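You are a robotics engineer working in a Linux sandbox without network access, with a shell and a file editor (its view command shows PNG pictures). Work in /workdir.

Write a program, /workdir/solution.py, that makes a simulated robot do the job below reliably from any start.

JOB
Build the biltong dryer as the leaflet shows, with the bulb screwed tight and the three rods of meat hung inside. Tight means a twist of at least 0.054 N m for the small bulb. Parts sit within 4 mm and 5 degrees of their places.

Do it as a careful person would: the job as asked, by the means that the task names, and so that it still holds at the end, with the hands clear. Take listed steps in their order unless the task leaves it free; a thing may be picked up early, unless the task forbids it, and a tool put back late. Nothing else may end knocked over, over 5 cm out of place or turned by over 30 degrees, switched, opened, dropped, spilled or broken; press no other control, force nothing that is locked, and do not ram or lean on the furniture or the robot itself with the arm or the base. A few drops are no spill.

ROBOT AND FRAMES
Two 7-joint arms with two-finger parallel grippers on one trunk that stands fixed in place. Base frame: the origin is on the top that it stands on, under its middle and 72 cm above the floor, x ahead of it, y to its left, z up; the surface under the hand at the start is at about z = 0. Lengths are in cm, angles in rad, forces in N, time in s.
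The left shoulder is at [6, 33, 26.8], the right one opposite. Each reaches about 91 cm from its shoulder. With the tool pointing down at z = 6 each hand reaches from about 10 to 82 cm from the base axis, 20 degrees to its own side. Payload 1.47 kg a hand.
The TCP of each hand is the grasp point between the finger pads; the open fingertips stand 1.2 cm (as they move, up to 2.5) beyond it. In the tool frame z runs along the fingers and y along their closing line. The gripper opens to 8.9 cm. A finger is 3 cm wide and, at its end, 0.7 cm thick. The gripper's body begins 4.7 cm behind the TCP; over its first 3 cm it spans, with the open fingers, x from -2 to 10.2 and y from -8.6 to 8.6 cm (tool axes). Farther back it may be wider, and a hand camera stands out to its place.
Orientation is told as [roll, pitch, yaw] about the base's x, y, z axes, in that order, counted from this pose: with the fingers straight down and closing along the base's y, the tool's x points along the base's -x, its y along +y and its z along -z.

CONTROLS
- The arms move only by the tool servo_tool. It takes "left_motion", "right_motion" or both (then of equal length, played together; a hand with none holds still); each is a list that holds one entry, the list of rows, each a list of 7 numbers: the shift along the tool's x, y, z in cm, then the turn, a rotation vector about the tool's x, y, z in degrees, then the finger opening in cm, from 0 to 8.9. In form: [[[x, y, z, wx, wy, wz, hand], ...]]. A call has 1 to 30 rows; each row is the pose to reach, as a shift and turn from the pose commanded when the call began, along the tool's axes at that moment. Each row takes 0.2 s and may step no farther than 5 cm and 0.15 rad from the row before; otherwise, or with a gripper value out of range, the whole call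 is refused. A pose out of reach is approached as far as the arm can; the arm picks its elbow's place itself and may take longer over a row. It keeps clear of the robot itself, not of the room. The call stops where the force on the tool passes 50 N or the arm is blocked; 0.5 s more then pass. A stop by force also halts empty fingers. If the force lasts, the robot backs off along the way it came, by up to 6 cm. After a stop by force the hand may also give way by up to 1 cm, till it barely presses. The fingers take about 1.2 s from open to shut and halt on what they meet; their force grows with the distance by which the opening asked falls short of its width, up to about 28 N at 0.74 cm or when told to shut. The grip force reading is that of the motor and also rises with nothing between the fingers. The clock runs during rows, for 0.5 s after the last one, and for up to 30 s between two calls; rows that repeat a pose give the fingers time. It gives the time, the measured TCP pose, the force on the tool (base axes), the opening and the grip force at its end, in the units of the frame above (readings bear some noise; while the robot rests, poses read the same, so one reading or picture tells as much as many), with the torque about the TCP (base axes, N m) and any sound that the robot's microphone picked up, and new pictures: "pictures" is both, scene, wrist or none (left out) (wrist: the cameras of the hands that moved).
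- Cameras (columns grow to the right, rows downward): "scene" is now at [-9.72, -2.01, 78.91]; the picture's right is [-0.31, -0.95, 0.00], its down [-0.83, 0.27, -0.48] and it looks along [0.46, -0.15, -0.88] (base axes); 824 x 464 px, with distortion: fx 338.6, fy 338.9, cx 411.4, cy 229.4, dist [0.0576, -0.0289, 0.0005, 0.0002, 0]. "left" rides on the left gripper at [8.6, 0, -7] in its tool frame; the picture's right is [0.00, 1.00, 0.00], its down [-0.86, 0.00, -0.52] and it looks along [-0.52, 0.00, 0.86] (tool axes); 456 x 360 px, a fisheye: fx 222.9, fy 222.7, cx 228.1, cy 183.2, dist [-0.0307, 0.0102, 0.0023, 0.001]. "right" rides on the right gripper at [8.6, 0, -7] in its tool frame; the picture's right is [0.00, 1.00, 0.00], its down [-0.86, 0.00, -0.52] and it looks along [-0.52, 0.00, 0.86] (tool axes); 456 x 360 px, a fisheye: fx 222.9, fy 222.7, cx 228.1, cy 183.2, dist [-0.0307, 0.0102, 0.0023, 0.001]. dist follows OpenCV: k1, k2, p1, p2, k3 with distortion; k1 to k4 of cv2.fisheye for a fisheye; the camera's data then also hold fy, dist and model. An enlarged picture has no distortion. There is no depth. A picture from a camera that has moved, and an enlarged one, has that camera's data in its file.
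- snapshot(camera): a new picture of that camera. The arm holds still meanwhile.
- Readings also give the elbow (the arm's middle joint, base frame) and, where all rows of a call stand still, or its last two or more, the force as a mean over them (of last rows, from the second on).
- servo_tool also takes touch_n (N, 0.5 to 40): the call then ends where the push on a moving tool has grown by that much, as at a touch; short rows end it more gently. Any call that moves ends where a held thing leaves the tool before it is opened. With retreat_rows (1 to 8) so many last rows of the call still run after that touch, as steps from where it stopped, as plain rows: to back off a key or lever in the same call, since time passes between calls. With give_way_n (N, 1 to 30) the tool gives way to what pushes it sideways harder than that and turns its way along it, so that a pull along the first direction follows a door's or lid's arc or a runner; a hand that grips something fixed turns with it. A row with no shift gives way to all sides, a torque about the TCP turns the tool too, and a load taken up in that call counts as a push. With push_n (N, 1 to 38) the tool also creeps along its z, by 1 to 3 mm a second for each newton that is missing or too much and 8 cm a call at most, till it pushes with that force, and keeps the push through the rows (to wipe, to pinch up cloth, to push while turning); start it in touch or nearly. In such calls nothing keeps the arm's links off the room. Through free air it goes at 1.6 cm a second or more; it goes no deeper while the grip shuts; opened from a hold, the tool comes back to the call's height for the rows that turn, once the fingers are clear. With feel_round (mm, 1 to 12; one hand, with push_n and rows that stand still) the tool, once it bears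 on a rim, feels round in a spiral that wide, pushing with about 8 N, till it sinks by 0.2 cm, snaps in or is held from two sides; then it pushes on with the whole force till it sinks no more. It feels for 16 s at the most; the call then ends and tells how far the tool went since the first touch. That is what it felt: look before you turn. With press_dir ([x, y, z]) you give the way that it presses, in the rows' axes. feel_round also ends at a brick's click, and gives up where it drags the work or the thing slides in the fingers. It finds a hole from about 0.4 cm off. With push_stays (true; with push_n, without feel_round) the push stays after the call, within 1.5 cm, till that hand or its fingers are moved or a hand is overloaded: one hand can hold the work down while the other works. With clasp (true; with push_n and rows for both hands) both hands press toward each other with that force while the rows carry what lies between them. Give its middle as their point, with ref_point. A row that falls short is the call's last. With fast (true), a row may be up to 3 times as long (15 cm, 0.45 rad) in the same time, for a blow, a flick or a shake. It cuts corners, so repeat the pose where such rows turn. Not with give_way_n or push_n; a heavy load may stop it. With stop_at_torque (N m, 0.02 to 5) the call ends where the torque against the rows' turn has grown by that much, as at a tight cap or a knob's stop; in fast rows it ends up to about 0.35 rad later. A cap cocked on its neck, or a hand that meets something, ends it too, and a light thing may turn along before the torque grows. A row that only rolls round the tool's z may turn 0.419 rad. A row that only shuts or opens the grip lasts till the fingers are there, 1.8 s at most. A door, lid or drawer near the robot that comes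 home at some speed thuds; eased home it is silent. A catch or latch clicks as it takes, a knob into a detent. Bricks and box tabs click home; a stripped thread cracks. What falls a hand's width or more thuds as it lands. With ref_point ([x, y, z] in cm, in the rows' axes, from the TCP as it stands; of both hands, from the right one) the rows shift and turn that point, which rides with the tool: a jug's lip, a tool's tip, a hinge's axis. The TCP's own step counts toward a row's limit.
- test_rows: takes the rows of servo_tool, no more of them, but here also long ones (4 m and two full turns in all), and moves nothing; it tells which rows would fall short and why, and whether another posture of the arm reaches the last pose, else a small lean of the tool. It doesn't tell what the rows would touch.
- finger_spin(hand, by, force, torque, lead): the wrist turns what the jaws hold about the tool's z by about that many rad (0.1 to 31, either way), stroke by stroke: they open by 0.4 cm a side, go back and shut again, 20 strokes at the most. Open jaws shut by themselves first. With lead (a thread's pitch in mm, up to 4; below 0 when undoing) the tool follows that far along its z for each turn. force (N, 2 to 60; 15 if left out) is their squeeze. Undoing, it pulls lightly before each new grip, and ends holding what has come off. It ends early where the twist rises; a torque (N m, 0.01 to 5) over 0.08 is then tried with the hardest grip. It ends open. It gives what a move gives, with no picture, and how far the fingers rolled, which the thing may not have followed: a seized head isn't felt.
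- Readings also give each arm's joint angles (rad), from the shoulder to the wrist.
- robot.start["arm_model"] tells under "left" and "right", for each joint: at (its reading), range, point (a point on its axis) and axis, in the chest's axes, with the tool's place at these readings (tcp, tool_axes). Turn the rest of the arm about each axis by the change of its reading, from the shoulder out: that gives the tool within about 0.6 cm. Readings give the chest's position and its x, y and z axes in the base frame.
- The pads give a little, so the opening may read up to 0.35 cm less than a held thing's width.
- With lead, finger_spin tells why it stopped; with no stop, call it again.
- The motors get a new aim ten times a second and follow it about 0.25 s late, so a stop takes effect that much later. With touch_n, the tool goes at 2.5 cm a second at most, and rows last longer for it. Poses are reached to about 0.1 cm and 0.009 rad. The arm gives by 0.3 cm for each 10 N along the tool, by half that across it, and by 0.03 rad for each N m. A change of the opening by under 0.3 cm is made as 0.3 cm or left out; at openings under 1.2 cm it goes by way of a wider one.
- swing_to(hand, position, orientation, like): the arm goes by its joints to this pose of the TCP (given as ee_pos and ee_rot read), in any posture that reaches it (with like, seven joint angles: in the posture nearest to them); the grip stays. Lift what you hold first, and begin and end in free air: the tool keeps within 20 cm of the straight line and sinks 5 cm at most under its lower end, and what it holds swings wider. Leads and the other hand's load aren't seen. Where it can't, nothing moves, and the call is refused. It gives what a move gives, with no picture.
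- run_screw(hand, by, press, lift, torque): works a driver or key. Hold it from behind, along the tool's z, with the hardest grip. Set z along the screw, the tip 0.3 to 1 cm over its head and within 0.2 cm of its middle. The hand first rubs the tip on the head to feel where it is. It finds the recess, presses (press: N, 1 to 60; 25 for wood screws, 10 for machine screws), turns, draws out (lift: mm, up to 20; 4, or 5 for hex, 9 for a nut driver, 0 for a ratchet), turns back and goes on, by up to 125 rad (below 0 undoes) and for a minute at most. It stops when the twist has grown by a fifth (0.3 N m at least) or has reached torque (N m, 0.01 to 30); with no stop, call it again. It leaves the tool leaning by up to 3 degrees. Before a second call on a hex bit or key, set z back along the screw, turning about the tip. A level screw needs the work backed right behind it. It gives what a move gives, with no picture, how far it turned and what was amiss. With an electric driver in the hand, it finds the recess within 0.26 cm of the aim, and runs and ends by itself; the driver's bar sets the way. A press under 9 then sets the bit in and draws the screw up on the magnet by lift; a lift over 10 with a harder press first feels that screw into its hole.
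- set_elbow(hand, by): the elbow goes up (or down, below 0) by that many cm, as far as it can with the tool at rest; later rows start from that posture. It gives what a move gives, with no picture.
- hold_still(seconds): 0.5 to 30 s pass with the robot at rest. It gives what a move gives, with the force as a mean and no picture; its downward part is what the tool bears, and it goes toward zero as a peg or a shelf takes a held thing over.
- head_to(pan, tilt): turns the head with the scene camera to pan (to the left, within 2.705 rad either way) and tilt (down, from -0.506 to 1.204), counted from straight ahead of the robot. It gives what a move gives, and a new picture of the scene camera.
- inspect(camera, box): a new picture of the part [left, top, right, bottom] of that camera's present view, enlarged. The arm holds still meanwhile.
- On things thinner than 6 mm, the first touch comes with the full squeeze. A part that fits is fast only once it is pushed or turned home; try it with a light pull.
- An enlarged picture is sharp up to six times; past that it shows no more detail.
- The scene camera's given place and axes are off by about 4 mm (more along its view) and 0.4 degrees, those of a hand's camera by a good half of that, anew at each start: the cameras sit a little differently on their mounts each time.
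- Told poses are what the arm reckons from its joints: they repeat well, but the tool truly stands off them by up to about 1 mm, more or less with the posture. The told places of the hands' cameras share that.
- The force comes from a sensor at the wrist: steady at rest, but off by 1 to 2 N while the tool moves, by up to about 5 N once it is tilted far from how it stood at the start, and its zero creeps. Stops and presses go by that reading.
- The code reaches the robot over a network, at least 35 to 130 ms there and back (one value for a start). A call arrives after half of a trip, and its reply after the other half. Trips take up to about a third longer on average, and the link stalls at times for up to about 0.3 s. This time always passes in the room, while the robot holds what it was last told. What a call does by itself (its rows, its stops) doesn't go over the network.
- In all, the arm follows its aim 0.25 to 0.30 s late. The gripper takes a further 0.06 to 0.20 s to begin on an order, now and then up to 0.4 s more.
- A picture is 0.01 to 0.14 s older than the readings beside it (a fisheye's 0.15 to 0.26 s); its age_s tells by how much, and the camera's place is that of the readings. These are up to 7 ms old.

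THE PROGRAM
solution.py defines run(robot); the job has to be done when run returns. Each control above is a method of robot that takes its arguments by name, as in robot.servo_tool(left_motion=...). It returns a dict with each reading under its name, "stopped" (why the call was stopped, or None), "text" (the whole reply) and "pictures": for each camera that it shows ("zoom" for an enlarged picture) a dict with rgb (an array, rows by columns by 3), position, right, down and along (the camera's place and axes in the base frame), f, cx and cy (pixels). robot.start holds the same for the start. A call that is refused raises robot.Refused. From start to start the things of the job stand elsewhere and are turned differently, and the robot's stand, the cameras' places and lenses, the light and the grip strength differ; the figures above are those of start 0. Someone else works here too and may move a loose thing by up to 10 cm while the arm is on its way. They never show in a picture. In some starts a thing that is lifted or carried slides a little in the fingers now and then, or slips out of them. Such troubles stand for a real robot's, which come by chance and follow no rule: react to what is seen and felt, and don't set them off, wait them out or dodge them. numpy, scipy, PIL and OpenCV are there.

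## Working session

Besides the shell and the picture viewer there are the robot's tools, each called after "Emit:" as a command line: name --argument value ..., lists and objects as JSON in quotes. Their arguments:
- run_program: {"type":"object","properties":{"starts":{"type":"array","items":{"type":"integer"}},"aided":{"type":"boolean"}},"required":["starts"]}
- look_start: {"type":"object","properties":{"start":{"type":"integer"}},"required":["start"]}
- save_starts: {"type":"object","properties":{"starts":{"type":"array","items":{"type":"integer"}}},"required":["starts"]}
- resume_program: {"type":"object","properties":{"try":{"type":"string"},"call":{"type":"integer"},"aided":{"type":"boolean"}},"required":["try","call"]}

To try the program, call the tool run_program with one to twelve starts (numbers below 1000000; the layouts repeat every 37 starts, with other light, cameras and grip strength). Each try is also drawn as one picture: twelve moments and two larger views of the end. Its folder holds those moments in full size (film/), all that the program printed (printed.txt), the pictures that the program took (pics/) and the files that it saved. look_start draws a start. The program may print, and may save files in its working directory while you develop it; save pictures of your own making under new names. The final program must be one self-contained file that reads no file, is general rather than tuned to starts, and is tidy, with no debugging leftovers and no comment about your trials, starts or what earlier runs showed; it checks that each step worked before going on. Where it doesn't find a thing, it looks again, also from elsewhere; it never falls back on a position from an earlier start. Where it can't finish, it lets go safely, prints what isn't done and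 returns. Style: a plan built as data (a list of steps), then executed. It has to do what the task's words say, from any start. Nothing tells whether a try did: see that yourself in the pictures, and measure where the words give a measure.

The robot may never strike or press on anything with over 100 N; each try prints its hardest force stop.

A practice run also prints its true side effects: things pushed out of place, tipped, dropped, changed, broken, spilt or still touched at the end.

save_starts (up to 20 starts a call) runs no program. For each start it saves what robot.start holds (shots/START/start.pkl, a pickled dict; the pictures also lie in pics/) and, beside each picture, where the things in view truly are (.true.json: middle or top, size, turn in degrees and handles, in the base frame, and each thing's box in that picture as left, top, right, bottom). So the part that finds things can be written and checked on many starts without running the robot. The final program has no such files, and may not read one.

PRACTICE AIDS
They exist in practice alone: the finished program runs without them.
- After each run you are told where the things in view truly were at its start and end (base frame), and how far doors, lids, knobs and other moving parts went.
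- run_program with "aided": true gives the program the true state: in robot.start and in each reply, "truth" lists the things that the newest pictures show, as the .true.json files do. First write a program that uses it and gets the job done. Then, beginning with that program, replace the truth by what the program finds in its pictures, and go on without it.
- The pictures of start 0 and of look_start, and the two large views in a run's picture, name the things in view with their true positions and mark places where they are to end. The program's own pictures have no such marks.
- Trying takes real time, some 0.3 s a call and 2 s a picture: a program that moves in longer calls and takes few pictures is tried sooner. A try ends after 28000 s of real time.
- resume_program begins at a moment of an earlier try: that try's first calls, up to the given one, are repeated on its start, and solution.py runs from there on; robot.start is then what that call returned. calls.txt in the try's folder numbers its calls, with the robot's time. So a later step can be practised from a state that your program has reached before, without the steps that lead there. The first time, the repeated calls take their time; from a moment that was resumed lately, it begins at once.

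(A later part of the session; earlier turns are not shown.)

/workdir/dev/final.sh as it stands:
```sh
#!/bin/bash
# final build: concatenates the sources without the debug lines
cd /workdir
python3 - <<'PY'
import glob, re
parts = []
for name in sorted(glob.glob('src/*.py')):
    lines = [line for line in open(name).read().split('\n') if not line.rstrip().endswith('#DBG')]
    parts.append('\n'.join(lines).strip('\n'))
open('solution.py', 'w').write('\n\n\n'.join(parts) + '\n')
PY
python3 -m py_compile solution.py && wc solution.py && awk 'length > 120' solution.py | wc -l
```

```bash
cd /workdir && cat src/55_plan.py src/60_build.py src/90_run.py
```

```text
# ---------------------------------------------------------------- the plan

ALONG, ACROSS = (0, PI), (PI / 2, -PI / 2)
ALL_ROUND = np.arange(24) * PI / 12
LEANS = (0.0, 0.26, -0.26, 0.52, -0.52)


@dataclass
class Hold:
    """The opening before, the width held, the opening after; grips are (cost, the tool's pose in the part's axes)."""
    opening: float
    width: float
    release: float
    grips: list


def pinch(spot, width, yaw, lean=0.0):
    """The tool's pose whose fingers, shut to that width, reach down to the spot."""
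    return tool_pose(np.add(spot, (0, 0, finger_reach(width) * math.cos(lean) + 1.55 * abs(math.sin(lean)))), yaw, lean)


def pinches(spot, width, yaws, leans=(0.0,), cost=0.0):
    return [(cost + 2 * abs(lean), pinch(spot, width, yaw, lean)) for yaw in yaws for lean in leans]


def steep_pinches(spot, width, yaws):
    """Grips for a thing that lies on its side."""
    return [(cost, grip @ shift(z=-1.1)) for cost, grip in pinches(spot, width, yaws, (0.8, -0.8, 1.05, -1.05), 3.0)]


def wall_pinches(side):
    """Grips on the dish's long wall and short wall on that side."""
    return (pinches((0, side * 2.7, 1.0), 0.3, ALONG, LEANS)
            + pinches((side * 4.4, 0, 1.0), 0.3, ACROSS, LEANS, cost=0.3)
            + steep_pinches((side * 4.4, 0, 0.4), 0.3, ACROSS))


def from_below(kind, grips):
    return [(cost, kind.flip @ grip) for cost, grip in grips]


HOLDS = {
    BULB: Hold(4.5, 2.56, 4.5, pinches((0, 0, 2.2), 2.56, ALL_ROUND, (0.0, 0.17, -0.17))
               + pinches((0, 0, 3.0), 2.56, ALL_ROUND, cost=1.5)),
    GUARD: Hold(7.2, 5.05, 6.5, pinches((0, 0, 3.6), 5.05, ALL_ROUND, LEANS)
                + steep_pinches((0, 0, 2.2), 5.05, ALL_ROUND)),
    DISH: Hold(2.6, 0.3, 1.6, wall_pinches(-1) + wall_pinches(1)),
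    BOARD: Hold(3.0, 1.2, 2.6, pinches((0, 0, 11.9), 1.2, ACROSS) + pinches((0, 0, 13.0), 1.2, ACROSS, cost=3.0)),
    PANE: Hold(2.8, 0.8, 2.2, pinches((0, 0, 10.6), 0.8, ACROSS) + pinches((0, 0, 11.9), 0.8, ACROSS, cost=3.0)),
    ROD: Hold(2.0, 0.8, 1.25, [(abs(roll), shift(z=ROD_AXIS) @ turn(y=roll) @ pinch((0, 0, -1.25), 0.8, yaw))
                              for roll in (0, 0.25, -0.25, 0.42, -0.42) for yaw in ACROSS]),
    LID: Hold(7.4, 5.5, 7.0, pinches((0, 0, 1.78), 5.5, ALL_ROUND, LEANS)),
    FAN: Hold(7.5, 5.55, 7.0, pinches((0, 0, 0.95), 5.55, ALL_ROUND, LEANS)
              + steep_pinches((0, 0, 0.5), 5.55, ALL_ROUND)),
}
UNDERSIDES = {
    GUARD: Hold(7.2, 5.05, 6.5, from_below(GUARD, pinches((0, 0, 4.4), 5.05, ALL_ROUND, LEANS))),
    DISH: Hold(7.6, 5.55, 7.0, from_below(DISH, pinches((0, 0, 0.8), 5.55, ALONG, LEANS))),
    FAN: Hold(6.5, 4.3, 5.8, from_below(FAN, pinches((0, 0, 1.85), 4.3, ALL_ROUND, LEANS))),
}
HANDOVER = (36.0, 0.0, 32.0)


@dataclass
class Step:
    """place is the part's pose on its host. Counted from there, the part comes among others at the height entry, meets
    what takes it at the height mouth, and is in below the height play. A snug part has less room there than can be
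    seen; short is where the fingers must stop; twist is in N m."""
    name: str
    kind: Kind
    place: np.ndarray
    entry: float
    mouth: float
    play: float = 0.5
    host: Kind = BASE
    snug: bool = False
    short: float = 0.0
    twist: float = 0.0


PLAN = [
    Step('screw in the bulb', BULB, shift(z=3.1), 1.3, 1.3, 1.05, twist=0.08),
    Step('set the guard over the bulb', GUARD, shift(z=DECK), 5.8, 0.6, 0.25),
    Step('set the left dish in its pocket', DISH, shift(0, POCKET_Y, 1.0), 1.4, 1.4, 1.05, short=0.45),
    Step('set the right dish in its pocket', DISH, shift(0, -POCKET_Y, 1.0), 1.4, 1.4, 1.05, short=0.45),
    Step('stand the right board in its slot', BOARD, shift(0, -SLOT_Y, 1.05) @ turn(z=-PI / 2), 3.0, 1.4, snug=True),
    Step('stand the left board in its slot', BOARD, shift(0, SLOT_Y, 1.05) @ turn(z=PI / 2), 3.0, 1.4, snug=True),
    Step('slide the far pane down its grooves', PANE, shift(GROOVE, 0, DECK), 13.4, 13.4, snug=True),
    Step('slide the near pane down its grooves', PANE, shift(-GROOVE, 0, DECK), 13.4, 13.4, snug=True),
    Step('hang the far rod in its notches', ROD, shift(NOTCH, 0, 5.2), 10.6, 1.4),
    Step('hang the near rod in its notches', ROD, shift(-NOTCH, 0, 5.2), 10.6, 1.4),
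    Step('hang the middle rod in its notches', ROD, shift(0, 0, 5.2), 10.6, 1.4),
    Step('put on the lid', LID, shift(z=15.1), 0.8, 0.8, 0.33),
    Step('set the fan in the collar', FAN, shift(z=1.85), 1.35, 1.35, 0.7, host=LID),
]


# ---------------------------------------------------------------- building

HOVER = 8.0
TOUCH = 4.0
SURE, LIKELY = 0.45, 0.3
HELD = (0.5, 0.04, 0.5, 0.01, 0.1, 0.01)
STEADY = (0.05, 0.05, 0.02, 0.001, 0.001, 0.003)
ATTEMPTS = 8
NUDGES = ((0, 0), (0, 0), (0, 0.15), (0, -0.15), (0.1, 0), (-0.1, 0), (0.12, 0.15), (-0.12, -0.15),
          (0.12, -0.15), (-0.12, 0.15), (0, 0.3), (0, -0.3), (0.22, 0), (-0.22, 0))


@dataclass
class Move:
    """grip is the tool's pose in the thing's axes; likeness is how the thing is to be turned in its place."""
    step: Step
    thing: Thing
    hand: Hand
    hold: Hold
    grip: np.ndarray
    likeness: np.ndarray = None
    origin: np.ndarray = None

    @property
    def taking(self):
        return self.thing.pose @ self.grip

    @property
    def hover(self):
        return self.taking @ shift(z=-HOVER)

    def bulk(self):
        """Points of the hand and its load, in the tool's axes."""
        return np.vstack([gripper_skin(self.hold.width), apply(inverse(self.grip), self.thing.shape.skin)])


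class Builder(Bench):
    def __init__(self, robot):
        super().__init__(robot)
        self.carried = None

    def goal(self, step):
        """The part's place, as the thing that takes it really stands."""
        return self.all(step.host)[0].pose @ step.place

    def nearest_first(self, thing):
        return sorted(self.hands, key=lambda hand: hand.outward * (self.base.pose[1, 3] - thing.pose[1, 3]))

    def options(self, step, thing, hand):
        """The hand's ways to take the thing and to put it in, the easiest and roomiest first."""
        hold = UNDERSIDES[thing.kind] if upside_down(thing.pose) else HOLDS[thing.kind]
        goal, obstacles, known = shift(z=step.short) @ self.goal(step), self.obstacles(hand, thing), {}

        def cost(pose, opening):
            key = (opening, *pose.round(2).ravel())
            if key not in known:
                known[key] = hand.strain(pose)
                over = [moved for back in (1, 3, 5, HOVER) for moved in (pose @ shift(z=-back), shift(z=back) @ pose)]
                for poses, weight in (([pose], 0.7), (over, 1.5)):
                    if known[key] < math.inf:
                        gap = clearance(gripper_skin(opening), poses, obstacles, 1.5)
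                        known[key] += weight * (1.5 - gap) ** 2 if gap > -0.1 else math.inf
            return known[key]

        rated = []
        for own_cost, grip in hold.grips:
            taking = thing.pose @ grip
            own_cost += sum(separation(grip, tried, 4) < 2 for tried in thing.tried_grips)
            if cost(taking, hold.opening) < math.inf:
                ends = [(goal @ likeness @ grip, likeness) for likeness in thing.kind.likenesses()]
                costs = [(cost(end, hold.release) + 0.05 * abs(hand.polar(end)[3] - hand.polar(taking)[3]), likeness)
                         for end, likeness in ends]
                placing_cost, likeness = min(costs, key=lambda entry: entry[0])
                rating = own_cost + cost(taking, hold.opening) + placing_cost
                rated.append((rating, Move(step, thing, hand, hold, grip, likeness)))
        return [move for rating, move in sorted(rated, key=lambda entry: entry[0]) if rating < math.inf]

    def above(self, move, height):
        """The tool's pose that holds the part so high over its place."""
        return shift(z=height) @ self.goal(move.step) @ move.likeness @ move.grip

    def height(self, move):
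        return (move.hand.pose @ inverse(move.grip))[2, 3] - self.goal(move.step)[2, 3]

    def choose(self, step, thing):
        """A move that the arm can make from beginning to end."""
        for hand in [self.other(self.carried.hand)] if self.carried else self.nearest_first(thing):
            if not self.carried:
                self.park(self.other(hand))
            if hand.wound:
                self.park(hand)
            for move in self.options(step, thing, hand)[:40]:
                coming = next(self.ways(hand, move.hover, gripper_skin(move.hold.opening), self.obstacles(hand)), None)
                goings = self.routes(hand, move.taking, self.above(move, step.entry + 1.2), move.bulk(),
                                     self.obstacles(hand, thing))
                if coming and any(hand.reaches([*coming, *going, self.above(move, 0)]) for going in goings):
                    return move
                print('   option refused', hand.side, bool(coming), where(move.taking @ inverse(DOWN)))  #DBG
        thing.lost = True
        raise Mishap(f'neither hand can take the {thing.kind.name} to its place')

    def examine(self, thing, pictures, span, starts=()):
        """Fits the thing and its riders to close pictures, also from other starts. Returns the fit's support."""
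        fits = []
        for start in (thing.pose, *starts):
            seen = thing.whole()
            seen.suppose(start)
            fits.append((locate(seen, pictures, (span, span, 0, 0, 0, 0), self.scenery(*thing.group)), seen.pose))
        share, pose = max(fits, key=lambda fit: fit[0])
        print('   examine', thing.kind.name, ' '.join('%.2f' % f[0] for f in fits), where(thing.pose), '->', where(pose), pictures[-1].number)  #DBG
        if share > LIKELY:
            thing.move_to(pose)
        return share

    def close_up(self, camera, *things):
        return self.take(camera, np.vstack([thing.corners + margin for thing in things for margin in (-1.0, 1.0)]))

    def find_again(self, thing):
        """Looks for a thing that is not where it was: round about, and all over if that fails or keeps misleading.
        A thing that has been in the fingers may have fallen over, and a round one may have rolled far."""
        (x, y), hand = thing.pose[:2, 3], self.nearest_first(thing)[0]
        pictures = [self.take(hand.camera), self.take(self.scene)]
        safe_height, self.safe_height = self.safe_height, max(self.safe_height, OVER_PARTS)
        self.park(self.other(hand))
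        for bearing in np.array([0, 2, -2, 1, -1, 3, -3, 4]) * PI / 4:
            view = hand.viewpoint((x, y, 0), bearing, 1.2, 41)
            if len(pictures) < 5 and hand.strain(view) < math.inf and self.visit(hand, view):
                pictures.append(self.take(hand.camera))
        self.park(hand)
        pictures.append(self.take(self.scene))
        around, landings = ((x - 18, x + 18), (y - 18, y + 18)), self.landings(thing) if thing.handled else ()
        if not (len(thing.guesses) % 3 < 2 and self.seek(thing, pictures, around, landings)):
            pictures = self.tour(FIRST_VIEWS + MORE_VIEWS)[1] + pictures
            if not self.seek(thing, pictures, TABLE, () if thing.kind.turns else landings):
                raise GiveUp(f'the {thing.kind.name} is nowhere to be seen')
        thing.guesses.append(thing.pose)
        self.safe_height = safe_height

    def close_in(self, move, sure):
        """Goes down to the thing, looking on the way. Returns whether it lay as expected and nothing was met."""
        hand, thing, expected = move.hand, move.thing, move.thing.pose
        own, scene = self.close_up(hand.camera, thing), self.close_up(self.scene, thing.holder or thing)
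        scene.slack = Estimate(np.eye(4), SLACK)
        if thing.holder:
            share = min(self.examine(thing.holder, [self.take(hand.camera), scene], 1.0),
                        self.examine(thing, [own], 0.3))
        else:
            x, y = (expected @ thing.kind.top)[:2, 3]
            starts = [shift(x, y, z) @ turn(z=heading(expected)) for z in (0, MAT) if expected[2, 2] > 0.7]
            if thing.handled and not (thing.kind.turns or self.carried):
                starts.append(expected @ thing.kind.flip)
            share = self.examine(thing, [scene, own], 1.0, starts)
        if share < sure or alignment(expected, thing.pose) < 0:
            return False
        if not hand.line(move.taking @ shift(z=-4.5), 0.5, touch_n=TOUCH):
            return False
        near = self.close_up(hand.camera, thing)
        self.examine(thing, [own, near], 0.3)
        print('   near %.2f' % support(thing, [near], self.scenery(thing))[0])  #DBG
        return support(thing, [near], self.scenery(thing))[0] > LIKELY and hand.line(move.taking, 0.5, touch_n=TOUCH)

    def pick_up(self, step, thing):
        sure = LIKELY if thing.lost else SURE
        move = self.choose(step, thing)
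        hand, hold = move.hand, move.hold
        thing.tried_grips.append(move.grip)
        print('  take', hand.side, where(move.taking @ inverse(DOWN)), 'put', where(self.above(move, 0) @ inverse(DOWN)))  #DBG
        hand.opening, thing.lost = hold.opening, True
        if not self.visit(hand, move.hover):
            raise Mishap('the hand was stopped on its way')
        expected = thing.pose
        if self.close_in(move, sure):
            hand.grip(0.0)
            thing.handled = True
            say(hand, '   gripped')  #DBG
            seen = self.examine(copy.copy(thing), [self.close_up(hand.camera, thing)], 0.5) > LIKELY
            if seen and -0.25 < hand.width - hold.width < 0.35:
                move.origin, thing.lost, thing.guesses, self.carried = thing.pose, False, [], move
                return move
            hand.grip(hold.opening)
        elif self.met_bottom(move):
            thing.pose = thing.pose @ thing.kind.flip
        say(hand, '   failed')  #DBG
        hand.line(hand.aim @ shift(z=-5))
        thing.lost = alignment(expected, thing.pose) > 0
        trouble = 'was not where it had been' if thing.lost else 'lies the other way up'
        raise Mishap(f'the {thing.kind.name} {trouble}')

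    def met_bottom(self, move):
        """Whether a finger that was to go into a fallen dish has been stopped at the height of its rim."""
        return (move.hold is HOLDS[DISH] and move.thing.handled and not self.carried
                and bool(move.hand.reply['stopped']) and 1.1 < distance(move.hand.pose, move.taking) < 2.7)

    def turn_over(self, step, thing):
        """One hand takes the thing by its underside and holds it out sideways; the other takes it from there."""
        sideways = shift(*HANDOVER) @ turn(x=self.nearest_first(thing)[0].outward * PI / 2)
        offer = self.pick_up(Step('hold it out', thing.kind, inverse(self.base.pose) @ sideways, 0, 0), thing)
        if not self.carry_to(offer, self.above(offer, 0)):
            raise Mishap('the way to the other hand was blocked')
        move = self.pick_up(step, thing)
        move.origin = offer.origin @ thing.kind.flip
        offer.hand.grip(offer.hold.release)
        offer.hand.line(offer.hand.aim @ shift(z=-HOVER), 1.0)
        self.park(offer.hand)
        return move

    def track(self, move):
        """Notes where the load has got to, and that it is still in the fingers."""
        hand, thing = move.hand, move.thing
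        thing.pose = hand.pose @ inverse(move.grip)
        if hand.width < max(0.4 * move.hold.width, move.hold.width - 0.5):
            print('SLIP', thing.kind.name, where(thing.pose), hand.reply['time_s'])  #DBG
            thing.lost, self.carried = np.linalg.norm(thing.pose[:2, 3] - move.origin[:2, 3]) > 4, None
            thing.pose = upright(shift(z=-thing.pose[2, 3]) @ thing.pose) if thing.lost else move.origin
            thing.ride(None)
            raise Mishap(f'the {thing.kind.name} slipped from the fingers')

    def carry(self, move, goal, step, **options):
        """Moves the hand with its load straight to the goal, or as far as it gets."""
        move.hand.line(goal, step, **options)
        if move.hand.reply['stopped']: say(move.hand, '   stop')  #DBG
        self.track(move)

    def carry_to(self, move, goal):
        """Takes the load round whatever is in the way. Returns whether it got there."""
        arrived = self.travel(move.hand, goal, move.bulk(), self.obstacles(move.hand, move.thing))
        self.track(move)
        return arrived

    def bring(self, move, height, nudge=(0, 0), step=1.0):
        self.carry(move, shift(*self.base.pose[:2, :2] @ nudge) @ self.above(move, height), step, touch_n=TOUCH)

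    def watch(self, *things):
        """Close pictures of the things from all three cameras."""
        pictures = [self.close_up(camera, *things) for camera in (*(hand.camera for hand in self.hands), self.scene)]
        for picture in pictures:
            picture.slack = Estimate(np.eye(4), SLACK)
        return pictures

    def follow_base(self, pictures):
        """Fits the dryer, as far as it is built, to the pictures. Returns whether it is still about where it was."""
        rest = self.scenery(*self.base.group)
        for spans in ((0.6, 0.6, 0, 0, 0, 0), (2.5, 2.5, 0, 0, 0, 0.2)):
            dryer = self.base.whole()
            share = locate(dryer, pictures, spans, rest, 2, 4)
            print('   base %.2f' % share, where(dryer.pose))  #DBG
            if share > SURE + 0.1:
                break
        if share > SURE:
            self.base.move_to(dryer.pose)
        return share > SURE

    def sight(self, move):
        """Measures where the dryer stands and how the part sits in the fingers."""
        hand, thing = move.hand, move.thing
        pictures = self.watch(thing, *self.base.group)
        if not self.follow_base(pictures):
            self.base.lost = True
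            raise Mishap('the base was not where it had been')
        for spans in ((1.0, 0, 1.6, 0, 0.2, 0), (2.5, 0, 2.5, 0, 0.5, 0)):
            held = Body(Shape(), hand.pose, HELD)
            held.shape.include(thing.shape, inverse(move.grip))
            share = locate(held, pictures, spans, self.scenery(thing))
            if share > SURE:
                break
        if share < LIKELY:
            raise Mishap(f'the {thing.kind.name} sits wrongly in the fingers')
        dryer = self.base.whole()
        dryer.doubt(STEADY)
        adjust([held, dryer], pictures, self.scenery(thing, *self.base.group))
        self.base.move_to(dryer.pose)
        print('   sight', where(self.base.pose), 'held %.2f' % share, difference(hand.pose, held.pose), ['%.2f' % support(held, [p], self.scenery(thing))[0] for p in pictures], pictures[0].number)  #DBG
        thing.pose = held.pose @ inverse(move.grip)
        move.grip = inverse(thing.pose) @ hand.pose
        if not thing.kind.turns:
            move.likeness = turn(z=heading(thing.pose) - heading(self.goal(move.step)))

    def put_in(self, move):
        step, hand = move.step, move.hand
        if not self.carry_to(move, self.above(move, step.entry + 1.2)):
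            raise Mishap('the way to the dryer was blocked')
        move.thing.ride(None)
        self.sight(move)
        if step.entry > step.mouth + 2:
            self.bring(move, step.entry + 0.5)
            self.bring(move, step.mouth + 1.2)
            self.sight(move)
        for nudge in NUDGES:
            self.bring(move, step.mouth + 0.5, nudge)
            self.bring(move, -0.3, nudge, 0.25)
            print('   lowered to %.2f' % self.height(move), nudge)  #DBG
            if self.height(move) < step.play:
                return
            self.carry(move, shift(z=max(1.0, step.mouth + 1.0 - self.height(move))) @ hand.aim, 1.0)
            self.sight(move)
        raise Mishap(f'the {move.thing.kind.name} does not go in')

    def screw(self, move):
        """Turns the bulb about a turn at a time, setting the hand back on its axis in between."""
        hand = move.hand
        hand.grip(move.hold.release)
        self.carried = None
        spot = apply(self.goal(move.step), (0, 0, self.height(move) + 3.0))
        hand.line(pinch(spot, move.hold.width, heading(hand.aim @ inverse(DOWN))))
        hand.follow(hand.sweep(hand.aim, pinch(spot, move.hold.width, hand.polar(hand.aim)[0] + PI)))
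        for _ in range(12):
            hand.raise_elbow()
            hand.line(tool_pose((*spot[:2], hand.aim[2, 3]), heading(hand.aim @ inverse(DOWN))))
            hand.read(self.robot.finger_spin(hand=hand.side, by=6.0, torque=move.step.twist, lead=2.8))
            hand.aim = hand.pose
            print('   spin', hand.reply['stopped'], hand.reply['fingers rolled'], where(hand.pose @ inverse(DOWN)), hand.joints, hand.reply['time_s'])  #DBG
            if 'torque asked for' in (hand.reply['stopped'] or '') and hand.reply['fingers rolled'] < 0.3:
                return
        self.let_go(move)
        raise GiveUp('the bulb does not get tight')

    def let_go(self, move):
        hand = move.hand
        hand.grip(move.hold.release)
        self.carried = None
        hand.line(hand.aim @ shift(z=-4), 1.0)
        hand.line(shift(z=5) @ hand.aim)

    def put_back(self):
        """Sets what a hand still holds down where it came from, or failing that on what lies under it."""
        move = self.carried
        back = self.carry_to(move, shift(z=3) @ move.origin @ move.grip)
        self.carry(move, shift(z=-3 if back else -move.thing.corners[:, 2].min()) @ move.hand.aim, 0.5, touch_n=TOUCH)
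        self.let_go(move)

    def sits(self, step, thing, sure):
        """Looks whether the part sits in its place."""
        pictures = self.watch(thing)
        self.follow_base(pictures)
        goal = thing.kind.nearest_alike(self.goal(step), thing.pose)
        last, thing.pose = thing.pose, goal
        thing.lost = self.examine(thing, pictures, 0.5, [last]) < sure
        error = difference(goal, thing.pose)
        print('   placed', error)  #DBG
        if thing.lost:
            thing.pose = last
        elif np.linalg.norm(error[:3]) < 0.38 and error[2] < 0.26 and np.linalg.norm(error[3:5]) < 0.04:
            thing.pose = goal if step.snug else thing.pose
            return True
        return False

    def attempt(self, step, thing):
        """Clears up after the last attempt, if any, and puts the part in unless a second look shows that it is in."""
        if self.carried:
            self.put_back()
        if self.base.lost:
            self.find_again(self.base)
            self.base.lost = False
        if thing.lost:
            self.find_again(thing.holder or thing)
        if distance(thing.pose, self.goal(step)) < 2:
            for hand in self.hands:
                self.park(hand)
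            if self.sits(step, thing, SURE):
                return
        move = self.turn_over(step, thing) if upside_down(thing.pose) else self.pick_up(step, thing)
        self.put_in(move)
        if step.twist:
            self.screw(move)
        self.let_go(move)
        if not self.sits(step, thing, LIKELY):
            raise (GiveUp if step.twist else Mishap)(f'the {thing.kind.name} does not sit in its place')

    def perform(self, step):
        thing = next((thing for thing in self.all(step.kind) if not thing.built), None)
        if not thing:
            raise GiveUp(f'the {step.kind.name} is nowhere to be seen')
        for _ in range(ATTEMPTS):
            try:
                self.attempt(step, thing)
            except Mishap as mishap:
                print(f'{step.name}: {mishap}')
            else:
                thing.built = True
                thing.ride(self.base)
                return
        raise GiveUp('too many attempts have failed')

    def stand_back(self):
        """Empties the hands and takes them out of the way."""
        actions = [self.put_back] if self.carried else []
        for action in actions + [functools.partial(self.park, hand) for hand in self.hands]:
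            try:
                action()
            except (GiveUp, Mishap, self.robot.Refused) as trouble:
                print(trouble)


def run(robot):
    builder, steps = Builder(robot), list(PLAN)
    try:
        builder.survey()
        while steps:
            builder.perform(steps[0])
            steps.pop(0)
        print('The dryer is built.')
    except Exception as reason:
        print(f'Stopped: {reason}. Not done: {"; ".join(step.name for step in steps)}.')
    builder.stand_back()
```

```bash
cd /workdir && dev/final.sh && cp solution.py dev/solution_037.py && rm -rf dev/src_037 && cp -r src dev/src_037 && grep -n "DBG\|open(\|pickle\|imwrite\|\.save" solution.py | head; for s in 9 16 3 2; do echo == $s; grep -n -i "examine\|near\|gripped\|failed\|take \|found\|SLIP\|not where" runs/036_start$s/log.txt | head -40 | cut -c1-200; done
```

```text
 1792  9941 84119 solution.py
0
== 9
33:  take left (49.00 39.38 15.05 y89.8 t0.0) put (31.23 -10.03 15.42 y0.0 t0.0)
35:   examine rack 0.76 (39.39 39.41 -0.04 y-0.2 t0.0) -> (39.43 39.36 -0.03 y-0.3 t0.1) 17
36:   examine end board 0.85 (49.03 39.31 0.66 y-0.3 t0.1) -> (49.02 39.30 0.73 y-0.2 t0.1) 16
37:   examine end board 0.92 (49.02 39.30 0.73 y-0.2 t0.1) -> (49.01 39.30 0.77 y-0.2 t0.1) 19
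38:   near 1.00
39:   gripped 128.3 [48.97, 39.34, 15.2] F [0.0, 0.3, 0.2] T [0.0, -0.03, 0.02] w 1.2   
40:   examine end board 0.83 (49.01 39.30 0.77 y-0.2 t0.1) -> (49.01 39.27 0.74 y-0.2 t0.1) 20
43:SLIP end board (49.45 39.28 16.73 y-0.2 t0.2) 134.8
44:stand the right board in its slot: the end board slipped from the fingers
45:  take left (49.02 39.32 15.16 y-90.2 t0.1) put (31.23 -10.03 15.42 y-180.0 t0.0)
46:   examine end board 0.36 0.38 0.37 (49.01 39.30 0.77 y-0.2 t0.1) -> (48.98 39.73 0.11 y-0.3 t0.2) 21
47:   failed 143.6 [49.05, 39.34, 23.13] F [-0.1, 0.1, -0.1] T [0.0, -0.03, 0.01] w 3.0   
48:stand the right board in its slot: the end board was not where it had been
77:FOUND end board (49.36 39.44 2.93 y-0.5 t20.1) [([46.9, 39.3, 9.9], 20), ([53.6, 39.3, 8.1], 0)] shot 28 call 93
78:  take left (44.42 39.40 16.45 y-90.5 t20.1) put (31.23 -10.03 15.42 y-180.0 t0.0)
79:   examine end board 0.92 0.37 0.39 (49.36 39.44 2.93 y-0.5 t20.1) -> (49.41 39.36 3.01 y-0.4 t20.4) 29
80:   examine end board 0.92 (49.41 39.36 3.01 y-0.4 t20.4) -> (49.41 39.37 3.02 y-0.4 t20.3) 31
81:   near 1.00
82:   gripped 224.4 [44.44, 39.38, 16.58] F [-0.2, -0.2, 1.4] T [0.01, -0.04, 0.04] w 1.92   
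83:   examine end board 0.66 (49.41 39.37 3.02 y-0.4 t20.3) -> (49.91 39.33 3.92 y-0.1 t22.2) 32
84:   failed 226.5 [44.4, 39.37, 16.47] F [-0.1, 0.1, 0.1] T [0.03, -0.02, 0.01] w 2.96   
85:stand the right board in its slot: the end board was not where it had been
113:FOUND end board (50.24 39.35 3.33 y-0.0 t24.5) [([47.2, 39.3, 10.1], 25), ([53.6, 39.3, 8.1], 0)] shot 38 call 122
114:  take left (44.27 39.36 16.43 y90.0 t24.5) put (31.23 -10.03 15.42 y0.0 t0.0)
116:   examine end board 0.89 0.36 0.35 (50.24 39.35 3.33 y-0.0 t24.5) -> (50.21 39.35 3.41 y-0.4 t24.5) 39
117:   examine end board 0.91 (50.21 39.35 3.41 y-0.4 t24.5) -> (50.25 39.35 3.37 y-0.4 t24.6) 41
118:   near 0.99
119:   gripped 307.6 [44.37, 39.4, 16.78] F [-0.2, -0.4, 6.2] T [-0.02, 0.02, 0.05] w 1.2   
120:   examine end board 0.86 (50.25 39.35 3.37 y-0.4 t24.6) -> (50.41 39.22 3.48 y-0.6 t24.3) 42
131:   examine end board 0.94 0.94 (31.22 -10.07 1.05 y-90.0 t0.1) -> (31.24 -10.08 1.06 y-89.9 t0.1) 51
135:  take left (53.65 39.29 15.05 y89.7 t0.1) put (31.21 12.94 15.47 y-180.0 t0.1)
136:   examine rack 0.63 (39.43 39.36 -0.03 y-0.3 t0.1) -> (39.41 39.34 -0.06 y-0.3 t0.1) 53
137:   examine end board 0.87 (53.61 39.26 0.63 y-0.3 t0.1) -> (53.60 39.26 0.72 y-0.3 t0.1) 52
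138:   examine end board 0.93 (53.60 39.26 0.72 y-0.3 t0.1) -> (53.59 39.25 0.71 y-0.3 t0.1) 55
139:   near 1.00
140:   gripped 346.0 [53.6, 39.26, 15.14] F [0.0, 0.1, 0.1] T [0.05, 0.0, 0.01] w 1.2   
141:   examine end board 0.87 (53.59 39.25 0.71 y-0.3 t0.1) -> (53.61 39.26 0.73 y-0.1 t0.1) 56
144:SLIP end board (54.04 39.28 15.58 y-0.1 t0.2) 352.1
145:stand the left board in its slot: the end board slipped from the fingers
146:  take left (53.61 39.29 15.10 y-90.3 t0.1) put (31.21 12.94 15.47 y0.0 t0.1)
== 16
30:  take left (48.10 28.01 14.96 y90.0 t0.1) put (31.21 -20.03 15.44 y-0.1 t0.0)
32:   examine rack 0.79 (38.49 28.03 -0.12 y-0.0 t0.1) -> (38.44 28.01 -0.11 y-0.1 t0.1) 17
33:   examine end board 0.87 (48.04 27.99 0.58 y-0.1 t0.1) -> (48.02 28.09 0.60 y-0.0 t0.1) 16
34:   examine end board 0.93 (48.02 28.09 0.60 y-0.0 t0.1) -> (48.02 28.08 0.56 y-0.0 t0.1) 19
35:   near 1.00
36:   gripped 112.3 [47.97, 28.1, 14.87] F [-0.2, 0.8, 0.4] T [-0.11, -0.05, 0.01] w 1.19   
37:   examine end board 0.87 (48.02 28.08 0.56 y-0.0 t0.1) -> (48.02 28.02 0.61 y0.0 t0.5) 20
40:SLIP end board (48.39 28.00 15.08 y0.1 t0.2) 117.6
41:stand the right board in its slot: the end board slipped from the fingers
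42:  take left (48.02 28.06 14.95 y-90.0 t0.1) put (31.21 -20.03 15.44 y179.9 t0.0)
43:   examine end board 0.42 0.43 0.42 (48.02 28.08 0.56 y-0.0 t0.1) -> (48.08 28.20 -0.09 y0.4 t0.7) 21
44:   failed 126.0 [47.97, 28.04, 22.96] F [-0.8, 0.3, 0.2] T [-0.05, -0.11, 0.0] w 3.0   
45:stand the right board in its slot: the end board was not where it had been
73:FOUND end board (48.27 27.93 2.85 y-0.1 t19.3) [([45.9, 27.9, 9.9], 20), ([52.7, 28.0, 8.1], 0)] shot 28 call 84
74:  take left (43.51 27.92 16.43 y-90.1 t19.3) put (31.21 -20.03 15.44 y179.9 t0.0)
75:   examine end board 0.89 0.39 0.42 (48.27 27.93 2.85 y-0.1 t19.3) -> (48.43 27.91 2.86 y0.0 t19.6) 29
76:   examine end board 0.91 (48.43 27.91 2.86 y0.0 t19.6) -> (48.44 27.87 2.85 y-0.0 t19.6) 31
77:   near 1.00
78:   gripped 202.8 [43.63, 27.92, 16.41] F [-1.1, 0.0, 0.6] T [-0.19, -0.09, 0.01] w 2.01   
79:   examine end board 0.84 (48.44 27.87 2.85 y-0.0 t19.6) -> (48.74 28.23 3.10 y-0.0 t19.4) 32
80:   failed 204.6 [43.63, 27.92, 16.41] F [-0.7, 0.1, 0.0] T [-0.01, -0.09, 0.01] w 3.04   
81:stand the right board in its slot: the end board was not where it had been
109:FOUND end board (36.93 50.97 0.42 y91.6 t34.7) [([46.1, 27.9, 10.0], 23), ([52.7, 28.0, 8.1], 0)] shot 38 call 113
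110:stand the right board in its slot: neither hand can take the end board to its place
123:NOT FOUND end board (36.93 50.97 0.42 y91.6 t34.7) [([46.1, 27.9, 10.0], 23), ([52.7, 28.0, 8.1], 0)] shot 67 call 201
== 3
30:  take left (48.03 23.03 15.03 y90.2 t0.1) put (31.15 -24.99 15.42 y0.1 t0.1)
32:   examine rack 0.76 (38.42 23.02 -0.06 y0.2 t0.1) -> (38.50 22.93 0.02 y-0.1 t0.1) 17
33:   examine end board 0.87 (48.09 22.91 0.72 y-0.1 t0.1) -> (48.03 22.92 0.75 y0.0 t0.2) 16
34:   examine end board 0.81 (48.03 22.92 0.75 y0.0 t0.2) -> (48.03 22.87 0.80 y0.1 t0.3) 19
35:   near 0.75
36:   gripped 118.4 [48.07, 22.95, 15.25] F [0.4, 0.3, 0.1] T [-0.07, 0.07, -0.01] w 1.18   
37:   examine end board 0.84 (48.03 22.87 0.80 y0.1 t0.3) -> (48.04 22.91 0.78 y0.3 t0.2) 20
40:SLIP end board (48.68 22.91 10.33 y0.2 t0.4) 124.7
41:stand the right board in its slot: the end board slipped from the fingers
42:  take left (48.08 22.93 15.20 y-89.9 t0.3) put (31.15 -24.99 15.42 y-179.9 t0.1)
44:   examine end board 0.46 0.45 0.42 (48.03 22.87 0.80 y0.1 t0.3) -> (47.79 22.75 0.76 y-1.0 t0.5) 21
45:   examine end board 0.55 (47.79 22.75 0.76 y-1.0 t0.5) -> (48.43 22.79 0.71 y0.4 t2.2) 23
46:   near 0.62
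47:   gripped 145.1 [47.91, 23.04, 15.07] F [0.4, 0.4, 0.3] T [-0.04, 0.07, 0.0] w 0.0   
48:   examine end board 0.61 (48.43 22.79 0.71 y0.4 t2.2) -> (48.36 22.84 0.91 y-0.2 t4.4) 24
49:   failed 147.3 [47.96, 23.04, 15.09] F [2.0, 0.1, 0.5] T [-0.02, -0.03, 0.0] w 2.96   
50:stand the right board in its slot: the end board was not where it had been
81:FOUND end board (47.95 22.92 2.69 y0.0 t17.9) [([45.8, 22.9, 9.8], 18), ([52.7, 23.0, 8.1], 0)] shot 30 call 99
82:  take left (43.54 22.89 16.39 y90.0 t17.9) put (31.15 -24.99 15.42 y0.1 t0.1)
84:   examine end board 0.87 0.43 0.41 (47.95 22.92 2.69 y0.0 t17.9) -> (48.10 22.89 2.75 y0.0 t18.4) 31
85:   examine end board 0.92 (48.10 22.89 2.75 y0.0 t18.4) -> (48.07 22.82 2.81 y0.1 t18.3) 33
86:   near 1.00
87:   gripped 230.3 [43.49, 22.84, 16.57] F [-2.7, -0.4, 1.0] T [-0.04, 0.4, 0.15] w 1.96   
88:   examine end board 0.80 (48.07 22.82 2.81 y0.1 t18.3) -> (48.10 22.84 2.79 y0.1 t16.9) 34
89:   failed 232.2 [43.65, 22.78, 16.61] F [0.3, -0.7, 2.0] T [0.06, 0.06, 0.01] w 3.0   
90:stand the right board in its slot: the end board was not where it had been
121:NOT FOUND end board (48.07 22.82 2.81 y0.1 t18.3) [([46.0, 22.9, 9.8], 17), ([52.7, 23.0, 8.1], 0)] shot 40 call 134
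131:NOT FOUND end board (48.07 22.82 2.81 y0.1 t18.3) [([46.0, 22.9, 9.8], 17), ([52.7, 23.0, 8.1], 0)] shot 63 call 204
== 2
31:  take left (43.02 28.05 15.17 y90.1 t0.0) put (26.14 -19.99 15.47 y0.0 t0.0)
33:   examine rack 0.73 (33.42 28.05 0.08 y0.1 t0.0) -> (33.55 28.06 0.08 y-0.0 t0.0) 17
34:   examine end board 0.87 (43.15 28.06 0.78 y-0.0 t0.0) -> (43.08 28.03 0.84 y0.1 t0.1) 16
35:   examine end board 0.92 (43.08 28.03 0.84 y0.1 t0.1) -> (43.06 28.01 0.83 y0.1 t0.1) 19
36:   near 0.99
37:   gripped 115.4 [43.11, 28.0, 15.2] F [0.1, 0.4, 0.0] T [-0.06, 0.03, -0.02] w 1.2   
38:   examine end board 0.86 (43.06 28.01 0.83 y0.1 t0.1) -> (43.08 28.03 0.85 y0.3 t0.2) 20
41:SLIP end board (43.54 28.02 9.90 y0.2 t0.2) 121.3
42:stand the right board in its slot: the end board slipped from the fingers
43:  take left (43.09 28.03 15.22 y-89.9 t0.1) put (26.14 -19.99 15.47 y-180.0 t0.0)
44:   examine end board 0.47 0.49 0.51 (43.06 28.01 0.83 y0.1 t0.1) -> (42.74 27.55 0.67 y0.0 t0.6) 21
45:   examine end board 0.57 (42.74 27.55 0.67 y0.0 t0.6) -> (42.67 27.67 0.68 y-0.1 t0.2) 23
46:   near 0.60
47:   failed 139.8 [42.74, 27.62, 15.98] F [2.1, 0.3, -0.2] T [0.0, -0.01, -0.02] w 2.95 the force on the tool changed by as much  
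48:stand the right board in its slot: the end board was not where it had been
76:FOUND end board (43.06 28.13 2.83 y-0.2 t18.2) [([40.8, 28.1, 9.8], 18), ([47.7, 28.0, 8.1], 0)] shot 29 call 88
77:  take left (38.56 28.13 16.50 y89.8 t18.2) put (26.14 -19.99 15.47 y0.0 t0.0)
78:   examine end board 0.90 0.47 0.44 (43.06 28.13 2.83 y-0.2 t18.2) -> (43.14 28.14 2.89 y0.0 t18.4) 30
79:   examine end board 0.87 (43.14 28.14 2.89 y0.0 t18.4) -> (43.10 28.03 2.84 y-0.0 t18.3) 32
80:   near 0.99
81:   gripped 217.8 [38.48, 28.12, 16.53] F [-2.0, -0.1, 0.8] T [0.01, 0.43, 0.01] w 1.95   
82:   examine end board 0.83 (43.10 28.03 2.84 y-0.0 t18.3) -> (43.10 28.06 2.88 y-0.0 t17.0) 33
83:   failed 219.6 [38.6, 28.09, 16.52] F [0.6, 0.3, -0.2] T [-0.04, 0.06, -0.03] w 3.05   
84:stand the right board in its slot: the end board was not where it had been
112:FOUND end board (35.10 28.05 2.94 y-179.4 t14.6) [([41.0, 28.1, 9.8], 17), ([47.7, 28.0, 8.1], 0)] shot 39 call 117
113:  take left (38.74 28.06 16.86 y90.6 t14.6) put (26.14 -19.99 15.47 y-180.0 t0.0)
115:   examine end board 0.48 0.51 0.46 (35.10 28.05 2.94 y-179.4 t14.6) -> (38.84 27.55 0.05 y-179.4 t1.1) 40
116:   examine end board 0.42 (38.84 27.55 0.05 y-179.4 t1.1) -> (38.83 27.53 0.06 y-179.5 t1.2) 42
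117:   near 0.47
118:   failed 295.2 [39.08, 27.34, 15.54] F [1.0, 0.2, -0.4] T [-0.02, 0.03, -0.02] w 2.95 the force on the tool changed by as much  
119:stand the right board in its slot: the end board was not where it had been
128:NOT FOUND end board (38.83 27.53 0.06 y-179.5 t1.2) [([40.9, 28.1, 9.8], 17), ([47.7, 28.0, 8.1], 0)] shot 70 call 209
```

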